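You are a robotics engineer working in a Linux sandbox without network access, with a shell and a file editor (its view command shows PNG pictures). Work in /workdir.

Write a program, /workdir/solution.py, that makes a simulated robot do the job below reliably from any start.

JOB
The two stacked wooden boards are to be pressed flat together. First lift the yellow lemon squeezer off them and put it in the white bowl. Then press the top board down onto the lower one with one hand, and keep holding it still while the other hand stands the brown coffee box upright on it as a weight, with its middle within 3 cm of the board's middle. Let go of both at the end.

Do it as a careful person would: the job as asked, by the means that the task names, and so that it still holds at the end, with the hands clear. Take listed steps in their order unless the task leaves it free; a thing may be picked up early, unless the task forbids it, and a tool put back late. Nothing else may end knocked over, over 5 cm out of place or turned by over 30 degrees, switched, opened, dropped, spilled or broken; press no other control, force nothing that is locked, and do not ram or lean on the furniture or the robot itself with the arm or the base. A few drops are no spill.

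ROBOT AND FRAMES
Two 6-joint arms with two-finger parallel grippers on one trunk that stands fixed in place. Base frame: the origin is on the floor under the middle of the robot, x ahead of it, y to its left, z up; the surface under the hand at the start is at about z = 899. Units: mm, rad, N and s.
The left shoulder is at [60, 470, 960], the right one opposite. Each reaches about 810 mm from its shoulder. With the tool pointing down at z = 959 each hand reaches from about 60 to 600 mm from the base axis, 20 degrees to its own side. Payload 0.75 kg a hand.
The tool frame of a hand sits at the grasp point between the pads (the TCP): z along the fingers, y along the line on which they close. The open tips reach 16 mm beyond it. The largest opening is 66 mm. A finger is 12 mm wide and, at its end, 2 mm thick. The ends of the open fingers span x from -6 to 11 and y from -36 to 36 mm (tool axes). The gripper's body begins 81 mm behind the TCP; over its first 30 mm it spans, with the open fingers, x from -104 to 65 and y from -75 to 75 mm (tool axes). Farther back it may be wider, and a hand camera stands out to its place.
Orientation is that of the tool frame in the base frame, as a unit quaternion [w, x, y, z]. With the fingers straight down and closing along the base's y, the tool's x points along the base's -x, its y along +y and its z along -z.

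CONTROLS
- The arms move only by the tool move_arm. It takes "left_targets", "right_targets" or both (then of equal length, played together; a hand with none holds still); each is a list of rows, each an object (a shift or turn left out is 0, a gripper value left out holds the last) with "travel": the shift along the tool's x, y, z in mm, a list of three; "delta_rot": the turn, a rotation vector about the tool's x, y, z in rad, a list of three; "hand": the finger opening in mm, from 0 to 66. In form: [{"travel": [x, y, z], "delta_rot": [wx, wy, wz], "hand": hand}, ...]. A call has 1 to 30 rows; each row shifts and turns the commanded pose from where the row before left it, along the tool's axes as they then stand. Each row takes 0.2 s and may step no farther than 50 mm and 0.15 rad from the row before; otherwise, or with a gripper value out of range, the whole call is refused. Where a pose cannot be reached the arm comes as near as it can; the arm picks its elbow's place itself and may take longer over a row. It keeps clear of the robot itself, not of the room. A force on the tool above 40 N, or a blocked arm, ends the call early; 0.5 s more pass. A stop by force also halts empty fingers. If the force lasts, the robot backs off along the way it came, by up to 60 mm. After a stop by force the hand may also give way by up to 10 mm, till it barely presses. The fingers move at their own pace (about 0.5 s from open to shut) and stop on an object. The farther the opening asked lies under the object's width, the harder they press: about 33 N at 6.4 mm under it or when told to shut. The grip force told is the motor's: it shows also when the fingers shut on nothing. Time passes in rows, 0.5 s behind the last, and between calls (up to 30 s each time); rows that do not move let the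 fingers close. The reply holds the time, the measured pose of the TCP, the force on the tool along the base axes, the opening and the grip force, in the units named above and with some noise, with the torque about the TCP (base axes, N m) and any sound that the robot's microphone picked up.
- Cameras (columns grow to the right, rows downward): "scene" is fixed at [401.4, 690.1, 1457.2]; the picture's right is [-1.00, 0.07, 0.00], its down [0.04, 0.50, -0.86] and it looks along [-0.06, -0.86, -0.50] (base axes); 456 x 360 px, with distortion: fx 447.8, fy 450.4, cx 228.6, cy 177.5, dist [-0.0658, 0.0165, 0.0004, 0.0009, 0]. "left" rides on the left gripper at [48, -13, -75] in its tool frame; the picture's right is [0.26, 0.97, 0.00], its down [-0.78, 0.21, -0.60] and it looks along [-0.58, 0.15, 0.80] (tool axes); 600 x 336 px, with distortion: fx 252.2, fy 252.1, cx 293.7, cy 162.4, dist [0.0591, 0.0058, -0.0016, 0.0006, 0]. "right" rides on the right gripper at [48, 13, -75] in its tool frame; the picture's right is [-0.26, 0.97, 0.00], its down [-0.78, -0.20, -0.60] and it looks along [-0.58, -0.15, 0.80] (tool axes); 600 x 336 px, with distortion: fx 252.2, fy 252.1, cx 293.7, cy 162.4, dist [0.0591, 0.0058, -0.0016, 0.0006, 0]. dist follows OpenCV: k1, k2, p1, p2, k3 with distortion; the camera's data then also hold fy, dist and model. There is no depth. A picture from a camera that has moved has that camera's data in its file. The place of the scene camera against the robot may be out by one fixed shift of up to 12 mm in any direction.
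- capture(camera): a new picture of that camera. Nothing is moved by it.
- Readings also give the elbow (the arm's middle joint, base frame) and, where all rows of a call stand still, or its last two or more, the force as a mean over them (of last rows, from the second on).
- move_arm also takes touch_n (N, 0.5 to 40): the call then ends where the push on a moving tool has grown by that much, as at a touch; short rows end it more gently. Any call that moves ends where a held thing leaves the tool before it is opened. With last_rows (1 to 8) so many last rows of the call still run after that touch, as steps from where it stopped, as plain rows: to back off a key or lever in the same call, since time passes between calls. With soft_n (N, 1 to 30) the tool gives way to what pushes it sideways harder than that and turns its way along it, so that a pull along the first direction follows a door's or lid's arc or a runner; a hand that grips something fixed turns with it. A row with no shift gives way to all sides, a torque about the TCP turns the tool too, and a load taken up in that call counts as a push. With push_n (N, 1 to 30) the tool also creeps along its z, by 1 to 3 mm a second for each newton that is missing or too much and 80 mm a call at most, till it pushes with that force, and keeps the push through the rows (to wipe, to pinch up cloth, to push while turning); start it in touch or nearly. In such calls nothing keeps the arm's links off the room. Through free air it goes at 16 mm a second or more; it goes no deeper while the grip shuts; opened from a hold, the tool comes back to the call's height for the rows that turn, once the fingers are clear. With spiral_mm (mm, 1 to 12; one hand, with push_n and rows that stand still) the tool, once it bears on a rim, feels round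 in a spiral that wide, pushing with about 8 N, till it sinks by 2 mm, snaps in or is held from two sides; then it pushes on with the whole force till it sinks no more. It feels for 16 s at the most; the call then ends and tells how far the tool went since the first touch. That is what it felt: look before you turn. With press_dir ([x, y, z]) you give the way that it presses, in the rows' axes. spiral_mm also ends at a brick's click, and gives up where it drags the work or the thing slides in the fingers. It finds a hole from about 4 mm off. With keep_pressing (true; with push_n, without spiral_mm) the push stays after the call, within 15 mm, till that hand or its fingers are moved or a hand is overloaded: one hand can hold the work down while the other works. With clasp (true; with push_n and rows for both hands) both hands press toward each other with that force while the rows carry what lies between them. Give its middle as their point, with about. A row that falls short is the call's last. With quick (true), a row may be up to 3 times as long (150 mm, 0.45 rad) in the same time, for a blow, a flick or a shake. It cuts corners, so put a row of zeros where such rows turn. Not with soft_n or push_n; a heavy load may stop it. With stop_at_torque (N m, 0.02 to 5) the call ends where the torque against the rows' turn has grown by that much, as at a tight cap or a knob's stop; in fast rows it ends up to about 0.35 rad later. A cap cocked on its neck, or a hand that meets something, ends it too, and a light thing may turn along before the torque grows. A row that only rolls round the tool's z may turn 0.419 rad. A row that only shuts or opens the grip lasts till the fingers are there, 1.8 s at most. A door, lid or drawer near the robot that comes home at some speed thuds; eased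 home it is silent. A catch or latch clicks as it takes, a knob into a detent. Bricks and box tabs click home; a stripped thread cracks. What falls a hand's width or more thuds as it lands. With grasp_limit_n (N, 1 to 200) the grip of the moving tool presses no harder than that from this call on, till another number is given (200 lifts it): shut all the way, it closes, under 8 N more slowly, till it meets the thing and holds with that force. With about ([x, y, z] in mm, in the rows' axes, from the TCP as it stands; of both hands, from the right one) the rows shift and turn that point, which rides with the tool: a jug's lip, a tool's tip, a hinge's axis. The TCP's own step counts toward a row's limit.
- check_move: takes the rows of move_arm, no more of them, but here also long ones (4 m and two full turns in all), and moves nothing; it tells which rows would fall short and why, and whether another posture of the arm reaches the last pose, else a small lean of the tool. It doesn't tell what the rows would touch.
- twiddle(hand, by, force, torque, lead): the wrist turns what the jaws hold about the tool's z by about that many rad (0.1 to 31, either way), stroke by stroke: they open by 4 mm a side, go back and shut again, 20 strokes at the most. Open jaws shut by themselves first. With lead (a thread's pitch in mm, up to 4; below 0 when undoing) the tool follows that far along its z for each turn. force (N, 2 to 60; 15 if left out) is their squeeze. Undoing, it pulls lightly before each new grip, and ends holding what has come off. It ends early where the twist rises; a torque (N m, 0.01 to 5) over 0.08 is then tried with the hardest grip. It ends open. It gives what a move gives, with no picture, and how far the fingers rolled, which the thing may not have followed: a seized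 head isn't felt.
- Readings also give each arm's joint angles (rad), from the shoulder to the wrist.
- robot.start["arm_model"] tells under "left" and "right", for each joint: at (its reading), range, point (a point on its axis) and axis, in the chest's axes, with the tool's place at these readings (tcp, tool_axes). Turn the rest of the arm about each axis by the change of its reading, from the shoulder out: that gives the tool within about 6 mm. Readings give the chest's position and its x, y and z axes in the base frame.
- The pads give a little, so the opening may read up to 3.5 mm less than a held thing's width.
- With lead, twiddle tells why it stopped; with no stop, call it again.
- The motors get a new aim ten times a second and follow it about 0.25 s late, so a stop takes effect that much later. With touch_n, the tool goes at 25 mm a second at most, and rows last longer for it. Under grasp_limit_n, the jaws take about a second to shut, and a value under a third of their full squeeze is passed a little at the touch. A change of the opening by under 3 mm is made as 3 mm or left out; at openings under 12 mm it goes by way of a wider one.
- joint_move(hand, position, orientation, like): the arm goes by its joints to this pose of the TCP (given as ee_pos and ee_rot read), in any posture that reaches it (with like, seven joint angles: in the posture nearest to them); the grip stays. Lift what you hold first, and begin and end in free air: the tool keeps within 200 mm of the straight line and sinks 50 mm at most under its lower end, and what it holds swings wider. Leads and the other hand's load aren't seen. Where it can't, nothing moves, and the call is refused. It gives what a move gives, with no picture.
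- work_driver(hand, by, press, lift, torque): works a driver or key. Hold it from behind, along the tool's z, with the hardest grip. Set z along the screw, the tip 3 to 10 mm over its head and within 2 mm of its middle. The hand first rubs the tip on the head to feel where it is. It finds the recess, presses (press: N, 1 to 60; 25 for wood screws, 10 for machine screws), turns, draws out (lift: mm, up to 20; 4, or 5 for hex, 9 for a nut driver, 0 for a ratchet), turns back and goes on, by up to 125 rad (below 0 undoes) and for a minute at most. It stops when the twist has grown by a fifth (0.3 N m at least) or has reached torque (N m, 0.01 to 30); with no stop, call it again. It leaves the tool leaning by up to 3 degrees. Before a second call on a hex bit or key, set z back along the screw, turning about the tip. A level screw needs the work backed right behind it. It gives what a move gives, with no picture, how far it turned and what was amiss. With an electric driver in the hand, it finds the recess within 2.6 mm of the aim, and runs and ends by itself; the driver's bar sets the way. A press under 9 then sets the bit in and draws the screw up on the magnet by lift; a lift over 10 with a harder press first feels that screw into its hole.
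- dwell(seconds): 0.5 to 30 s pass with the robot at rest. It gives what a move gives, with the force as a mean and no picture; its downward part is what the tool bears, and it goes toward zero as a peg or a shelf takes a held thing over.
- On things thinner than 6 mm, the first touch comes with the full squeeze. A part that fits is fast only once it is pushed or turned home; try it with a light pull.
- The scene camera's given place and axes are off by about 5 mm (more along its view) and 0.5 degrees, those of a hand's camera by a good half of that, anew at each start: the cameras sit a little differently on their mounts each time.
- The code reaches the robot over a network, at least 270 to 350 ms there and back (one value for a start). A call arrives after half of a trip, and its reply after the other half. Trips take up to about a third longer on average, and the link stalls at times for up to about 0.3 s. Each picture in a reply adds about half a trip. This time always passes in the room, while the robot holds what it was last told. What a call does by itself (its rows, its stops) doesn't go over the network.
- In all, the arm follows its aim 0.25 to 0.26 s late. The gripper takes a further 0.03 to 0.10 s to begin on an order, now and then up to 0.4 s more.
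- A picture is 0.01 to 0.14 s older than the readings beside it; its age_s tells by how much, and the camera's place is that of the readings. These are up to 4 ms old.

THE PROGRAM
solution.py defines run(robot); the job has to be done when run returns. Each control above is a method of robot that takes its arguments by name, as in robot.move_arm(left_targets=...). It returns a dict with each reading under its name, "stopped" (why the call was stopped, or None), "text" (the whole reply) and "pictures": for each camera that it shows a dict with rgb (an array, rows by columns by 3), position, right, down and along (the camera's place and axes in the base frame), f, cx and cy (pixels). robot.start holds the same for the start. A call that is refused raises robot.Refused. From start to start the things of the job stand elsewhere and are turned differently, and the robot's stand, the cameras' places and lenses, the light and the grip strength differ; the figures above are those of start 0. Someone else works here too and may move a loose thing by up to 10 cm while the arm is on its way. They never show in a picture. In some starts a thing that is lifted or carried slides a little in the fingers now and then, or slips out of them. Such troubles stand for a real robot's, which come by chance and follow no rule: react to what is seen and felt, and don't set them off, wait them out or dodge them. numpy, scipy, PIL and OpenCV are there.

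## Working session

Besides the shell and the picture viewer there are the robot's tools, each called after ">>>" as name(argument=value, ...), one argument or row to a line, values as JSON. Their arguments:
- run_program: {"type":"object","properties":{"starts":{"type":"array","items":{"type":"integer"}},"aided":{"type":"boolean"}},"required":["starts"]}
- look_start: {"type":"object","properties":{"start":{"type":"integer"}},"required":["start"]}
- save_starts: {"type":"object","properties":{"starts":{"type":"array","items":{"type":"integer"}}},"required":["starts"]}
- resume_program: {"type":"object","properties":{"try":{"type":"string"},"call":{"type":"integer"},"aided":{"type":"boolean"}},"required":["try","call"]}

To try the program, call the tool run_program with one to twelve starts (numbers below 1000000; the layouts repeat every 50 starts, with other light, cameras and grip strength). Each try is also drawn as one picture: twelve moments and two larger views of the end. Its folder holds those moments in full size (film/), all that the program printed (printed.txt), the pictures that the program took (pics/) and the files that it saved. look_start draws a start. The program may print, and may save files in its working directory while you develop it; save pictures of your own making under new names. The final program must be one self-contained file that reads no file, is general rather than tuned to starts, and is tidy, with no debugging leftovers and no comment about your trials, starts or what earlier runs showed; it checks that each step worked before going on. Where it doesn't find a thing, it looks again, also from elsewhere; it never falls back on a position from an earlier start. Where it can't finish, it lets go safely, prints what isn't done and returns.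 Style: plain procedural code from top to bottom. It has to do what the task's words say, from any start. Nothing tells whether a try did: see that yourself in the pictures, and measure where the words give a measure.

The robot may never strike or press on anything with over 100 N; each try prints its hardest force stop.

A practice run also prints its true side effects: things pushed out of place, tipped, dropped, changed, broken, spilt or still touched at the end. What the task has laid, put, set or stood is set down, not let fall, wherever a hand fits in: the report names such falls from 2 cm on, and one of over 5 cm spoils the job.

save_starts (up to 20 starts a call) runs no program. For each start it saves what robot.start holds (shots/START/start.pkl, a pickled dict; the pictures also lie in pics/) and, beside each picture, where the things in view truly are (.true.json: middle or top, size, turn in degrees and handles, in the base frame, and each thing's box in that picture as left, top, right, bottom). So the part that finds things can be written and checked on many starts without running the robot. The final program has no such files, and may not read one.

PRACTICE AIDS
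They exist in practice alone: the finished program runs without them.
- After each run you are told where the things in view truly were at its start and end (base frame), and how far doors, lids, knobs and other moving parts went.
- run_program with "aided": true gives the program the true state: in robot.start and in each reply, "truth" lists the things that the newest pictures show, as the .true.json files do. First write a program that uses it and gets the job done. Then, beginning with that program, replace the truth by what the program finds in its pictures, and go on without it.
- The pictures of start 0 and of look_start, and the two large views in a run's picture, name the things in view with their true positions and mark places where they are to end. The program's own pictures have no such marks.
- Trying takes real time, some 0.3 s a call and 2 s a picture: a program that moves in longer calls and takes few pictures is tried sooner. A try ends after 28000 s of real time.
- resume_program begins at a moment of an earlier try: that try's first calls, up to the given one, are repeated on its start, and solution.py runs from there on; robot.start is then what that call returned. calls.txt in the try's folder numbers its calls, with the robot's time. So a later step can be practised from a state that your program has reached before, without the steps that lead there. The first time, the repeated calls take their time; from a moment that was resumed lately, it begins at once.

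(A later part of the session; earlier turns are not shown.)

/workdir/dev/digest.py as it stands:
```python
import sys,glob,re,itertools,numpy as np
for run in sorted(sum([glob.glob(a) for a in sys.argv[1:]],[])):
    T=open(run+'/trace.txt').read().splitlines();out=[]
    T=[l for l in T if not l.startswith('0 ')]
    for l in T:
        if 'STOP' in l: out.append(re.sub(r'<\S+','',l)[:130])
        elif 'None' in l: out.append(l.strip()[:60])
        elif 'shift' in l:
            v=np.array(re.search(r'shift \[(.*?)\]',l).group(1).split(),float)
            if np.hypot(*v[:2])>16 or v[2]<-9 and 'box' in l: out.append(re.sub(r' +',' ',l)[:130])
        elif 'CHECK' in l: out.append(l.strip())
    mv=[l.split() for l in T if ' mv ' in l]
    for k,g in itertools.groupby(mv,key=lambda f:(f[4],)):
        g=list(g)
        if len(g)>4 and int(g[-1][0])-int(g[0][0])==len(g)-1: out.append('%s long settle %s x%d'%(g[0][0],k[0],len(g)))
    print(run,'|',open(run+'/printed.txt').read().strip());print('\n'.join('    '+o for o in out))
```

```bash
cd /workdir && sed -n 520,800p dev/main.py; cat dev/mk.sh; cat dev/tail.py
```

```text
def put_back(rig, tcp, axes):
    """Set the squeezer, if it is still held, down where it was taken up."""
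    rise(rig, 'right', SQUEEZER_CARRY_Z - 10)
    carry(rig, 'right', np.r_[tcp[:2], SQUEEZER_CARRY_Z], axes, 5, 8)
    carry(rig, 'right', tcp + 15 * UP, axes, 4, step=10)
    set_down(rig, 'right')


def move_squeezer(rig, squeezer, bowl):
    """One attempt, which ends with the hand open and clear; whether the squeezer was set down in the bowl."""
    laid = False
    tilt = take_squeezer(rig, squeezer)
    if tilt:
        taken = tool_pose(rig, 'right')
        laid = lower_into_bowl(rig, bowl, tilt)
        if not laid:
            put_back(rig, *taken)
        rig['places']['squeezer'] = tool_pose(rig, 'right')[0]
    if rig['gripping']['right']:
        release(rig, 'right')
    rise(rig, 'right', COUNTER_Z + 140)
    open_to(rig, 'right', 66)
    return laid


def has_squeezer(bowl):
    view = bowl['view']
    yellow = (view['margins']['squeezer'] > 0) & silhouette(view, 'bowl', bowl['pose'])
    return yellow.sum() > 0.5 * silhouette(view, 'squeezer', bowl['pose'] + [0, 0, 7, 0, 0, 0]).sum()


def put_squeezer_in_bowl(rig):
    """A squeezer that has slipped from the fingers is taken up again and set down, wherever it fell."""
    bowl = seek(rig, 'right', 'bowl')
    for _ in range(8):
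        squeezer = bowl and seek(rig, 'right', 'squeezer')
        if not squeezer:
            break
        laid = move_squeezer(rig, squeezer, bowl)
        bowl = seek(rig, 'right', 'bowl')
        if laid and (not bowl or has_squeezer(bowl)):
            return True
    return bool(bowl) and has_squeezer(bowl)


def bear_on_board(rig):
    push(rig, 'right', PRESS_WAY, PRESS_FORCE, 18, keep_pressing=True)
    rig['pressing'] = not rig['now']['stopped'] and rig['now']['right_wrist_force'][2] > 0.6 * PRESS_FORCE


def ease_off_board(rig):
    tcp, axes = tool_pose(rig, 'right')
    if tcp[2] < COUNTER_Z + 70:
        move(rig, 'right', tcp - 65 * PRESS_WAY, axes, step=10)
    rise(rig, 'right', COUNTER_Z + 110)


def pressing_spot(board):
    """A spot near the near right corner of the board, which leaves its middle free."""
    corners = Rotation.from_rotvec(board['pose'][3] * UP).apply(block(152, 110, BOARDS_HEIGHT, BOARDS_HEIGHT)) + board['at']
    return min(corners, key=lambda corner: corner[0] + corner[1])


def press_board(rig):
    """Press the shut fingers on the top board, and keep them there."""
    for _ in range(3):
        ease_off_board(rig)
        board = seek(rig, 'right', 'board')
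        if not board:
            return False
        spot = pressing_spot(board)
        axes = pointing(*easiest('right', spot, [(heading, 40, -90) for heading in range(8, 45, 4)]))
        from_tips = 3 * UP - 16 * axes[:, 2]
        settle(rig, 'right', spot + from_tips + [-30, 0, 90], axes, 15, step=25)
        board = follow(look(rig, 'right'), 'board', board['pose'], 12)
        if not board or apart(pressing_spot(board), spot) > 30:
            continue
        touch = pressing_spot(board) + from_tips
        open_to(rig, 'right', 0)
        settle(rig, 'right', touch + 15 * UP, axes, 4, 6)
        bear_on_board(rig)
        if rig['pressing'] and abs(tool_pose(rig, 'right')[0][2] - touch[2]) < 14:
            rig['pressed'] = board
            return True
    return False


def take_box(rig, box):
    """Grip the box across its thickness, high up; gives the heading and tilt of the hand, or None."""
    square = (np.degrees(box['pose'][3]) + 150) % 180 - 150
    inward = np.sign(bearing('left', box['at']) - square)
    choices = [(square + inward * skew, tilt) for skew, tilt in ((0, 45), (4, 45), (4, 52), (8, 52), (8, 60), (12, 60))]
    angles = easiest('left', box['at'] + BOX_GRIP_HEIGHT * UP, choices)
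    axes = pointing(*angles)
    far, near = axes @ [32, 0, -115], axes @ [0, 0, -60]
    if close_in(rig, 'left', 'box', box, BOX_GRIP_HEIGHT, axes, far, near, 4):
        grip(rig, 'left', 20)
        if 44 < opening_of(rig, 'left') < 54:
            return angles
        open_to(rig, 'left', 66)
    back_off(rig, 'left', 110)
    return None


def box_hang(rig, hang):
    """How far the foot of the held box lies under the TCP, as it may have slid in the fingers."""
    tcp = tool_pose(rig, 'left')[0]
    fit = follow(look(rig, 'left'), 'box', np.r_[tcp - hang * UP, yaw_of(rig, 'left')], 4, rise=15)
    return max(hang, tcp[2] - fit['at'][2]) if fit else hang


def lower_onto_board(rig, board, heading, tilt):
    """Carry the held box over the middle of the pressed board and stand it there."""
    middle, hang = np.r_[crossing(board, rig['pressed'])[:2], board['at'][2] + BOARDS_HEIGHT], BOX_GRIP_HEIGHT
    last_heading, _ = easiest('left', middle + (hang + 38) * UP, [(turned, tilt) for turned in range(-90, -50, 2)])
    start = tool_pose(rig, 'left')[0]
    for share in (0, 0.35, 0.7, 1):
        axes = pointing(heading + share * (last_heading - heading), tilt)
        place = (start + share * (middle - start))[:2]
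        if not carry(rig, 'left', np.r_[place, middle[2] + hang + 38], axes, 4 if share == 1 else 12, 12, step=12):
            return False
        hang, before = box_hang(rig, hang), hang
        if hang > before + 8 and share < 1:
            rise(rig, 'left', middle[2] + hang + 43)
    if not rig['pressing']:
        bear_on_board(rig)
    settle(rig, 'left', middle + (hang + 10) * UP, axes, 4, 6, step=8)
    return set_down(rig, 'left') and rig['pressing']


def box_on_middle(rig, board):
    """Whether a new look shows the box, just let go, standing upright near the middle of the board."""
    yaw = yaw_of(rig, 'left')
    aim_camera(rig, 'left', board['at'] + BOARDS_HEIGHT * UP, 370)
    board = follow(look(rig, 'left'), 'board', board['pose'], 10)
    if not board:
        return False
    expected = np.r_[board['at'] + BOARDS_HEIGHT * UP, yaw, board['pose'][4:]]
    box = fit_near(board['view'], 'box', expected, [25, 25, 3, 0.2, 0.008, 0.008])
    return bool(box) and apart(box['at'], board['at']) < 23


def stand_box_on_board(rig):
    board = seek(rig, 'left', 'board')
    if not board or (apart(board['at'], rig['pressed']['at']) > 50 and not press_board(rig)):
        return False
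    for _ in range(6):
        box = seek(rig, 'left', 'box')
        if not box:
            return False
        angles = take_box(rig, box)
        if angles:
            stood = lower_onto_board(rig, board, *angles)
            rig['places']['box'] = tool_pose(rig, 'left')[0]
            open_to(rig, 'left', 66)
            back_off(rig, 'left', 110)
            if stood and box_on_middle(rig, board):
                return True
    return False


def let_go(rig):
    """Set down whatever is still held, and take both hands clear."""
    for hand in ('left', 'right'):
        if set_down(rig, hand):
            release(rig, hand)
    ease_off_board(rig)
    for hand in ('left', 'right'):
        if tool_pose(rig, hand)[0][2] < COUNTER_Z + 180:
            back_off(rig, hand, 110)


def run(robot):
    rig = {'robot': robot, 'now': robot.start, 'mounts': {}, 'tints': {}, 'places': {}, 'doubts': [],
           'gripping': {'left': False, 'right': False}, 'pressing': False, 'pressed': None}
    pictures = robot.start['pictures']
    for hand in ('left', 'right'):
        rig['mounts'][hand] = measure_mount(rig, hand, pictures[hand])
    views = [make_view(rig, camera, picture) for camera, picture in pictures.items()]
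    for name in ('board', 'squeezer', 'bowl', 'box'):
        fit = best_of(find(view, name) for view in views)
        rig['places'][name] = fit['at'] if fit else rig['places'].get('board', np.array([450.0, 0, COUNTER_Z]))

    steps = [(put_squeezer_in_bowl, 'put the lemon squeezer in the bowl'),
             (press_board, 'press the top board down'),
             (stand_box_on_board, 'stand the coffee box on the middle of the board')]
    try:
        settle(rig, 'left', SHOULDERS['left'] + [190, -140, 190], pointing(-50, 5), 30, step=25)
        while steps and steps[0][0](rig):
            steps.pop(0)
    except robot.Refused as refusal:
        print('A move was refused:', refusal)
    let_go(rig)
    for _, words in steps:
        print('Not done:', words)
cd /workdir && cat dev/main.py dev/tail.py > solution.py && python3 -c "import solution"


# ---- development logging ----
import pickle as _pk, sys as _sys
_LOG=[];_TXT=[];_TR={}
_NM={'lemon squeezer':'squeezer','cereal bowl':'bowl','wooden board':'board','ground coffee box':'box'}
def _where():
    f=_sys._getframe(2);n=[]
    while f:
        if f.f_code.co_name in('put_squeezer_in_bowl','take_squeezer','lower_into_bowl','press_board','take_box','lower_onto_board','stand_box_on_board','let_go','seek','close_in','rise','back_off','box_hang','box_on_middle','right_box','free_squeezer','ease_off_board','set_down','put_back'): n.append(f.f_code.co_name+':%d'%f.f_lineno)
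        f=f.f_back
    return '<'.join(n[:2])
def _truth(r):
    for t in r.get('truth') or []:
        if t['name'] in _NM and not(t['name']=='wooden board' and t['centre'][2]<912): _TR[_NM[t['name']]]=t
class _Robot:
    def __init__(s,r): s.r=r;s.start=r.start;s.Refused=r.Refused;_LOG.append(('start',r.start));_truth(r.start)
    def capture(s,camera):
        r=s.r.capture(camera=camera);_LOG.append(('cap '+_where(),r));_truth(r)
        _TXT.append('%d cap %s %s '%(len(_LOG)-1,camera,_where())+' '.join('%s%s t%d'%(_NM[t['name']],[round(c) for c in t['centre']],t['tilt']) for t in r.get('truth') or [] if t['name'] in('lemon squeezer','ground coffee box')));return r
    def __getattr__(s,name):
        def call(**k):
            r=getattr(s.r,name)(**k);_LOG.append((_where(),r));h='left' if 'left_targets' in k else 'right'
            _TXT.append('%d   mv %s t%.0f %s %s F%s w%.1f %s %s %s'%(len(_LOG)-1,h[0],r['t'],_where(),[round(c) for c in r[h+'_ee_pos']],[round(c) for c in r[h+'_wrist_force']],r[h+'_gripper_width'],'push' if 'push_n' in k else '',('STOP '+r['stopped'][:90]) if r['stopped'] else '',r.get('sound') or ''));return r
        return call
def _wrap(f):
    def g(view,name,*a,**k):
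        fit=f(view,name,*a,**k);t=_TR.get(name);s='None'
        if fit:
            s='at %s yaw %.0f lean %s seen %.2f score %.2f'%(np.round(fit['at']).astype(int),np.degrees(fit['pose'][3]),np.degrees(fit['pose'][4:]).round(1),fit['seen'],fit['score'])
            if a: s+=' shift %s'%np.round(fit['at']-a[0][:3],1)
            if t: s+=' err %s'%np.round(fit['at']-[*t['centre'][:2],t['foot_top_z'][0]-12*(name=='board')]).astype(int)
        _TXT.append('%d     %s %s %s'%(len(_LOG)-1,f.__name__,name,s));_FITS.append((len(_LOG)-1,f.__name__,name,a,k,fit and fit['pose']));return fit
    return g
_fn=fit_near
def fit_near(view,name,*a):
    fit=_fn(view,name,*a)
    if _sys._getframe(1).f_code.co_name=='box_on_middle':
        b=_sys._getframe(1).f_locals['board'];_TXT.append('     CHECK measured %s true %s'%(fit and np.round(fit['at']-b['at'])[:2],np.array(_TR['box']['centre'][:2])-_TR['board']['centre'][:2] if _TR else ''))
    return fit
_FITS=[];find=_wrap(find);follow=_wrap(follow);_run=run
def run(robot):
    try: _run(_Robot(robot))
    finally:
        _pk.dump(_LOG,open('log.pkl','wb'));_pk.dump(_FITS,open('fits.pkl','wb'));open('trace.txt','w').write('\n'.join(_TXT)+'\n')
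```

```bash
cd /workdir && export OMP_NUM_THREADS=1 OPENBLAS_NUM_THREADS=1 && sh dev/mk.sh && python3 -m pyflakes dev/main.py 2>/dev/null; echo ok; grep -c "" solution.py
```

```text
ok
759
```

>>> run_program(
  starts=[301,305,307,312,317,318],
  aided=true,
)

```text
start 301: the program ran to its end; ended at 122 s after 65 calls; force stops 0; side effects: none; picture: runs/020_start301/film.png
truly, at the start (base frame, mm): lemon squeezer middle [440.0, 0.0, 942.0], turned 90.0 degrees; cereal bowl middle [476.0, -184.0, 930.0], turned 9.0 degrees; wooden board middle [440.0, 0.0, 918.0], turned 180.0 degrees; ground coffee box middle [413.0, 218.0, 970.0], turned 90.0 degrees; wooden board middle [440.0, 0.0, 906.0], turned 180.0 degrees; kitchen timer dial middle [388.0, -330.0, 932.0], turned to 0.0 degrees (shut 0.0, open 327.0); kitchen timer middle [388.0, -330.0, 912.0], turned -90.0 degrees; bread roll middle [468.0, 330.0, 923.0]; red mug middle [650.0, -229.0, 946.0], turned -85.0 degrees
truly, at the end (base frame, mm): lemon squeezer middle [475.0, -183.0, 925.0], turned 73.0 degrees; cereal bowl middle [476.0, -184.0, 930.0], turned 9.0 degrees; wooden board middle [442.0, 1.0, 918.0], turned -180.0 degrees; ground coffee box middle [440.0, -2.0, 994.0], turned 92.0 degrees; wooden board middle [441.0, 1.0, 906.0], turned -180.0 degrees; kitchen timer dial middle [388.0, -330.0, 932.0], turned to 0.0 degrees (shut 0.0, open 327.0); kitchen timer middle [388.0, -330.0, 912.0], turned -90.0 degrees; bread roll middle [468.0, 330.0, 923.0]; red mug middle [650.0, -229.0, 946.0], turned -85.0 degrees; dinner plate middle [688.0, 150.0, 912.0], turned -93.0 degrees
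truly, parts that move: kitchen timer dial turns from 0 (shut) to 327 (open) degrees: 0 at the start, 0 to 0 on the way, 0 at the end; mini oven temperature dial turns from 0 (shut) to 270 (open) degrees: 0 at the start, 0 to 0 on the way, 0 at the end; mini oven timer dial turns from 0 (shut) to 270 (open) degrees: -0 at the start, -0 to -0 on the way, -0 at the end; dishwasher start button slides from 0 (shut) to 2 (open) mm: -0 at the start, -0 to -0 on the way, -0 at the end; sandwich press plate turns from 0 (shut) to 100 (open) degrees: -0 at the start, -0 to -0 on the way, -0 at the end; cloth drawer slides from 0 (shut) to 408 (open) mm: -0 at the start, -0 to -0 on the way, -0 at the end

start 305: the program ran to its end; ended at 125 s after 68 calls; force stops 0; side effects: none; picture: runs/020_start305/film.png
truly, at the start (base frame, mm): lemon squeezer middle [490.0, 50.0, 942.0], turned 90.0 degrees; cereal bowl middle [432.0, -133.0, 930.0], turned -11.0 degrees; wooden board middle [490.0, 50.0, 918.0], turned 180.0 degrees; ground coffee box middle [499.0, 272.0, 970.0], turned 90.0 degrees; wooden board middle [490.0, 50.0, 906.0], turned 180.0 degrees; kitchen timer dial middle [438.0, -280.0, 932.0], turned to 0.0 degrees (shut 0.0, open 327.0); kitchen timer middle [438.0, -280.0, 912.0], turned -90.0 degrees; bread roll middle [518.0, 380.0, 923.0]; egg middle [411.0, 560.0, 924.0], turned -121.0 degrees
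truly, at the end (base frame, mm): lemon squeezer middle [431.0, -132.0, 925.0], turned 84.0 degrees; cereal bowl middle [431.0, -132.0, 930.0], turned -10.0 degrees; wooden board middle [492.0, 50.0, 918.0], turned -180.0 degrees; ground coffee box middle [489.0, 49.0, 994.0], turned 91.0 degrees; wooden board middle [491.0, 50.0, 906.0], turned -180.0 degrees; bread roll middle [518.0, 380.0, 923.0]; kitchen timer dial middle [438.0, -280.0, 932.0], turned to 0.0 degrees (shut 0.0, open 327.0); kitchen timer middle [438.0, -280.0, 912.0], turned -90.0 degrees; red mug middle [700.0, -179.0, 946.0], turned -85.0 degrees; dinner plate middle [738.0, 200.0, 912.0], turned -93.0 degrees; cloth drawer middle [562.0, 205.0, 737.0], slid to -0.0 (shut 0.0, open 408.0)
truly, parts that move: kitchen timer dial turns from 0 (shut) to 327 (open) degrees: 0 at the start, 0 to 0 on the way, 0 at the end; dishwasher start button slides from 0 (shut) to 2 (open) mm: -0 at the start, -0 to -0 on the way, -0 at the end; cloth drawer slides from 0 (shut) to 408 (open) mm: -0 at the start, -0 to -0 on the way, -0 at the end; mini oven temperature dial turns from 0 (shut) to 270 (open) degrees: 0 at the start, 0 to 0 on the way, 0 at the end; sandwich press plate turns from 0 (shut) to 100 (open) degrees: -0 at the start, -0 to -0 on the way, -0 at the end; mini oven timer dial turns from 0 (shut) to 270 (open) degrees: -0 at the start, -0 to -0 on the way, -0 at the end

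start 307: the program ran to its end; ended at 113 s after 64 calls; force stops 0; side effects: none; picture: runs/020_start307/film.png
truly, at the start (base frame, mm): lemon squeezer middle [440.0, -50.0, 942.0], turned 90.0 degrees; cereal bowl middle [451.0, -242.0, 930.0], turned 167.0 degrees; wooden board middle [440.0, -50.0, 918.0], turned 180.0 degrees; ground coffee box middle [359.0, 89.0, 970.0], turned 90.0 degrees; kitchen timer dial middle [388.0, -380.0, 932.0], turned to 0.0 degrees (shut 0.0, open 327.0); kitchen timer middle [388.0, -380.0, 912.0], turned -90.0 degrees; wooden board middle [440.0, -50.0, 906.0], turned 180.0 degrees; bread roll middle [468.0, 280.0, 923.0]; red mug middle [650.0, -279.0, 946.0], turned -85.0 degrees; egg middle [361.0, 460.0, 924.0], turned -121.0 degrees; cloth drawer middle [512.0, 105.0, 737.0], slid to -0.0 (shut 0.0, open 408.0)
truly, at the end (base frame, mm): lemon squeezer middle [451.0, -243.0, 925.0], turned 71.0 degrees; cereal bowl middle [451.0, -242.0, 930.0], turned 167.0 degrees; wooden board middle [441.0, -49.0, 918.0], turned -180.0 degrees; ground coffee box middle [438.0, -45.0, 994.0], turned 103.0 degrees; wooden board middle [441.0, -49.0, 906.0], turned -180.0 degrees; bread roll middle [468.0, 280.0, 923.0]; kitchen timer dial middle [388.0, -380.0, 932.0], turned to 0.0 degrees (shut 0.0, open 327.0); kitchen timer middle [388.0, -380.0, 912.0], turned -90.0 degrees; dinner plate middle [688.0, 100.0, 912.0], turned -93.0 degrees; egg middle [361.0, 460.0, 924.0], turned -121.0 degrees; red mug middle [650.0, -279.0, 946.0], turned -85.0 degrees; cloth drawer middle [512.0, 105.0, 737.0], slid to -0.0 (shut 0.0, open 408.0); small egg tray middle [358.0, 480.0, 911.0], turned -90.0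 degrees
truly, parts that move: kitchen timer dial turns from 0 (shut) to 327 (open) degrees: 0 at the start, 0 to 0 on the way, 0 at the end; cloth drawer slides from 0 (shut) to 408 (open) mm: -0 at the start, -0 to -0 on the way, -0 at the end; mini oven temperature dial turns from 0 (shut) to 270 (open) degrees: 0 at the start, 0 to 0 on the way, 0 at the end; mini oven timer dial turns from 0 (shut) to 270 (open) degrees: -0 at the start, -0 to -0 on the way, -0 at the end; dishwasher start button slides from 0 (shut) to 2 (open) mm: -0 at the start, -0 to -0 on the way, -0 at the end; sandwich press plate turns from 0 (shut) to 100 (open) degrees: -0 at the start, -0 to -0 on the way, -0 at the end

start 312: the program ran to its end; ended at 140 s after 79 calls; force stops 0; side effects: none; picture: runs/020_start312/film.png
truly, at the start (base frame, mm): lemon squeezer middle [490.0, 50.0, 942.0], turned 90.0 degrees; cereal bowl middle [493.0, -133.0, 930.0], turned -21.0 degrees; wooden board middle [490.0, 50.0, 918.0], turned 180.0 degrees; ground coffee box middle [539.0, 225.0, 970.0], turned 90.0 degrees; kitchen timer dial middle [438.0, -280.0, 932.0], turned to 0.0 degrees (shut 0.0, open 327.0); wooden board middle [490.0, 50.0, 906.0], turned 180.0 degrees; kitchen timer middle [438.0, -280.0, 912.0], turned -90.0 degrees; bread roll middle [518.0, 380.0, 923.0]; egg middle [411.0, 560.0, 924.0], turned -121.0 degrees
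truly, at the end (base frame, mm): lemon squeezer middle [493.0, -133.0, 925.0], turned 79.0 degrees; cereal bowl middle [493.0, -132.0, 930.0], turned -21.0 degrees; wooden board middle [491.0, 51.0, 918.0], turned -180.0 degrees; ground coffee box middle [491.0, 49.0, 994.0], turned 91.0 degrees; wooden board middle [491.0, 51.0, 906.0], turned -180.0 degrees; kitchen timer dial middle [438.0, -280.0, 932.0], turned to 0.0 degrees (shut 0.0, open 327.0); kitchen timer middle [438.0, -280.0, 912.0], turned -90.0 degrees; dinner plate middle [738.0, 200.0, 912.0], turned -93.0 degrees; red mug middle [700.0, -179.0, 946.0], turned -85.0 degrees
truly, parts that move: kitchen timer dial turns from 0 (shut) to 327 (open) degrees: 0 at the start, 0 to 0 on the way, 0 at the end; dishwasher start button slides from 0 (shut) to 2 (open) mm: -0 at the start, -0 to -0 on the way, -0 at the end; sandwich press plate turns from 0 (shut) to 100 (open) degrees: -0 at the start, -0 to -0 on the way, -0 at the end; mini oven timer dial turns from 0 (shut) to 270 (open) degrees: -0 at the start, -0 to -0 on the way, -0 at the end; cloth drawer slides from 0 (shut) to 408 (open) mm: -0 at the start, -0 to -0 on the way, -0 at the end

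start 317: the program ran to its end; ended at 140 s after 79 calls; force stops 0; side effects: none; picture: runs/020_start317/film.png
truly, at the start (base frame, mm): lemon squeezer middle [440.0, 0.0, 942.0], turned 90.0 degrees; cereal bowl middle [493.0, -185.0, 930.0], turned -155.0 degrees; wooden board middle [440.0, 0.0, 918.0], turned -180.0 degrees; ground coffee box middle [381.0, 182.0, 970.0], turned 90.0 degrees; wooden board middle [440.0, 0.0, 906.0], turned -180.0 degrees; kitchen timer dial middle [388.0, -330.0, 932.0], turned to 0.0 degrees (shut 0.0, open 327.0); kitchen timer middle [388.0, -330.0, 912.0], turned -90.0 degrees; bread roll middle [468.0, 330.0, 923.0]; red mug middle [650.0, -228.0, 946.0], turned -85.0 degrees
truly, at the end (base frame, mm): lemon squeezer middle [492.0, -190.0, 925.0], turned 80.0 degrees; cereal bowl middle [492.0, -189.0, 930.0], turned -154.0 degrees; wooden board middle [441.0, 2.0, 918.0], turned 180.0 degrees; ground coffee box middle [444.0, -3.0, 994.0], turned 90.0 degrees; wooden board middle [441.0, 1.0, 906.0], turned -180.0 degrees; kitchen timer dial middle [388.0, -330.0, 932.0], turned to 0.0 degrees (shut 0.0, open 327.0); bread roll middle [468.0, 330.0, 923.0]; kitchen timer middle [388.0, -330.0, 912.0], turned -90.0 degrees; dinner plate middle [688.0, 150.0, 912.0], turned -93.0 degrees; red mug middle [650.0, -228.0, 946.0], turned -85.0 degrees
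truly, parts that move: kitchen timer dial turns from 0 (shut) to 327 (open) degrees: 0 at the start, 0 to 0 on the way, 0 at the end; mini oven temperature dial turns from 0 (shut) to 270 (open) degrees: -0 at the start, -0 to -0 on the way, -0 at the end; mini oven timer dial turns from 0 (shut) to 270 (open) degrees: -0 at the start, -0 to -0 on the way, -0 at the end; dishwasher start button slides from 0 (shut) to 2 (open) mm: -0 at the start, -0 to -0 on the way, -0 at the end; sandwich press plate turns from 0 (shut) to 100 (open) degrees: -0 at the start, -0 to -0 on the way, -0 at the end; cloth drawer slides from 0 (shut) to 408 (open) mm: -0 at the start, -0 to -0 on the way, -0 at the end

start 318: the program ran to its end; ended at 126 s after 67 calls; force stops 0; side effects: none; picture: runs/020_start318/film.png
truly, at the start (base frame, mm): lemon squeezer middle [440.0, -50.0, 942.0], turned 90.0 degrees; cereal bowl middle [372.0, -222.0, 930.0], turned 88.0 degrees; wooden board middle [440.0, -50.0, 918.0], turned -180.0 degrees; ground coffee box middle [497.0, 147.0, 970.0], turned 90.0 degrees; wooden board middle [440.0, -50.0, 906.0], turned -180.0 degrees; kitchen timer dial middle [388.0, -380.0, 932.0], turned to 0.0 degrees (shut 0.0, open 327.0); kitchen timer middle [388.0, -380.0, 912.0], turned -90.0 degrees; bread roll middle [468.0, 280.0, 923.0]; red mug middle [650.0, -278.0, 946.0], turned -85.0 degrees; egg middle [361.0, 460.0, 924.0], turned -121.0 degrees
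truly, at the end (base frame, mm): lemon squeezer middle [371.0, -222.0, 925.0], turned 82.0 degrees; cereal bowl middle [372.0, -221.0, 930.0], turned 89.0 degrees; wooden board middle [441.0, -49.0, 918.0], turned 180.0 degrees; ground coffee box middle [437.0, -50.0, 994.0], turned 102.0 degrees; wooden board middle [441.0, -49.0, 906.0], turned 180.0 degrees; kitchen timer dial middle [388.0, -380.0, 932.0], turned to 0.0 degrees (shut 0.0, open 327.0); kitchen timer middle [388.0, -380.0, 912.0], turned -90.0 degrees; dinner plate middle [688.0, 100.0, 912.0], turned -93.0 degrees; red mug middle [650.0, -278.0, 946.0], turned -85.0 degrees; cloth drawer middle [512.0, 105.0, 737.0], slid to -0.0 (shut 0.0, open 408.0)
truly, parts that move: kitchen timer dial turns from 0 (shut) to 327 (open) degrees: 0 at the start, 0 to 0 on the way, 0 at the end; dishwasher start button slides from 0 (shut) to 2 (open) mm: -0 at the start, -0 to -0 on the way, -0 at the end; cloth drawer slides from 0 (shut) to 408 (open) mm: -0 at the start, -0 to -0 on the way, -0 at the end; sandwich press plate turns from 0 (shut) to 100 (open) degrees: -0 at the start, -0 to -0 on the way, -0 at the end
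```

```bash
cd /workdir && export OMP_NUM_THREADS=1 OPENBLAS_NUM_THREADS=1 && python3 dev/digest.py 'runs/020*'; cat runs/020*/printed.txt
```

```text
runs/020_start301 | 
    CHECK measured [-0. -3.] true [-2. -3.]
runs/020_start305 | 
    CHECK measured [ 0. -3.] true [-3. -1.]
runs/020_start307 | 
    30 follow board at [428 -28 904] yaw 4 lean [ 0.2 -2. ] seen 0.70 score 0.78 shift [-13.7 11.1 0.2] err [-12 22 4]
    CHECK measured [1. 4.] true [-3.  4.]
runs/020_start312 | 
    8     follow squeezer None
    CHECK measured [ 1. -3.] true [ 0. -2.]
runs/020_start317 | 
    8 follow squeezer at [490 -26 911] yaw 16 lean [-3.4 -0.8] seen 0.80 score 0.75 shift [43.3 -7.6 1.2] err [ 3 -7 -13]
    CHECK measured [ 5. -4.] true [ 3. -5.]
    20 long settle close_in:479<take_squeezer:492 x5
runs/020_start318 | 
    CHECK measured [-3. -4.] true [-4. -1.]
```

View /workdir/runs/020_start312/film.png

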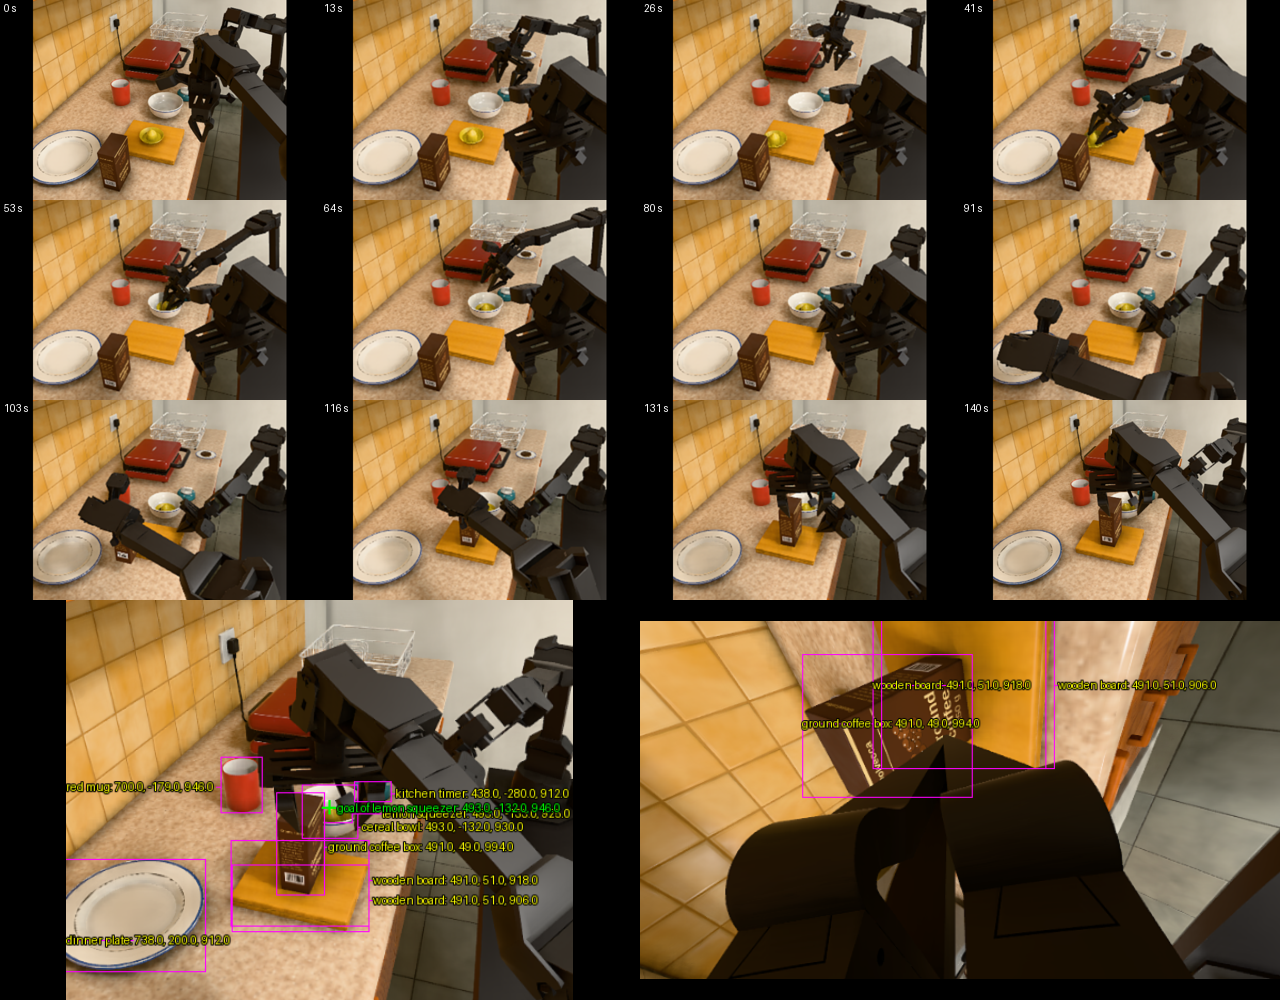

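```bash
cd /workdir && cp dev/main.py solution.py && python3 -c "import solution; print('ok')" && grep -n -i -E "truth|pickle|open\(|trial|debug|print" solution.py; awk 'length>125' solution.py | wc -l; md5sum solution.py
```

```text
ok
237:        def misses(trial):
238:            return ((drawn(view, points, trial) - edge) * outward).sum(1)
240:        def residuals(trial):
241:            miss = misses(trial) * 3 / reach
242:            return np.r_[np.sign(miss) * np.sqrt(np.log1p(miss ** 2)) * reach / 9, (trial - expected) / spread]
711:        print('A move was refused:', refusal)
714:        print('Not done:', words)
0
96c113b28cfbc6911d3fd6dd9ac71117  solution.py
```

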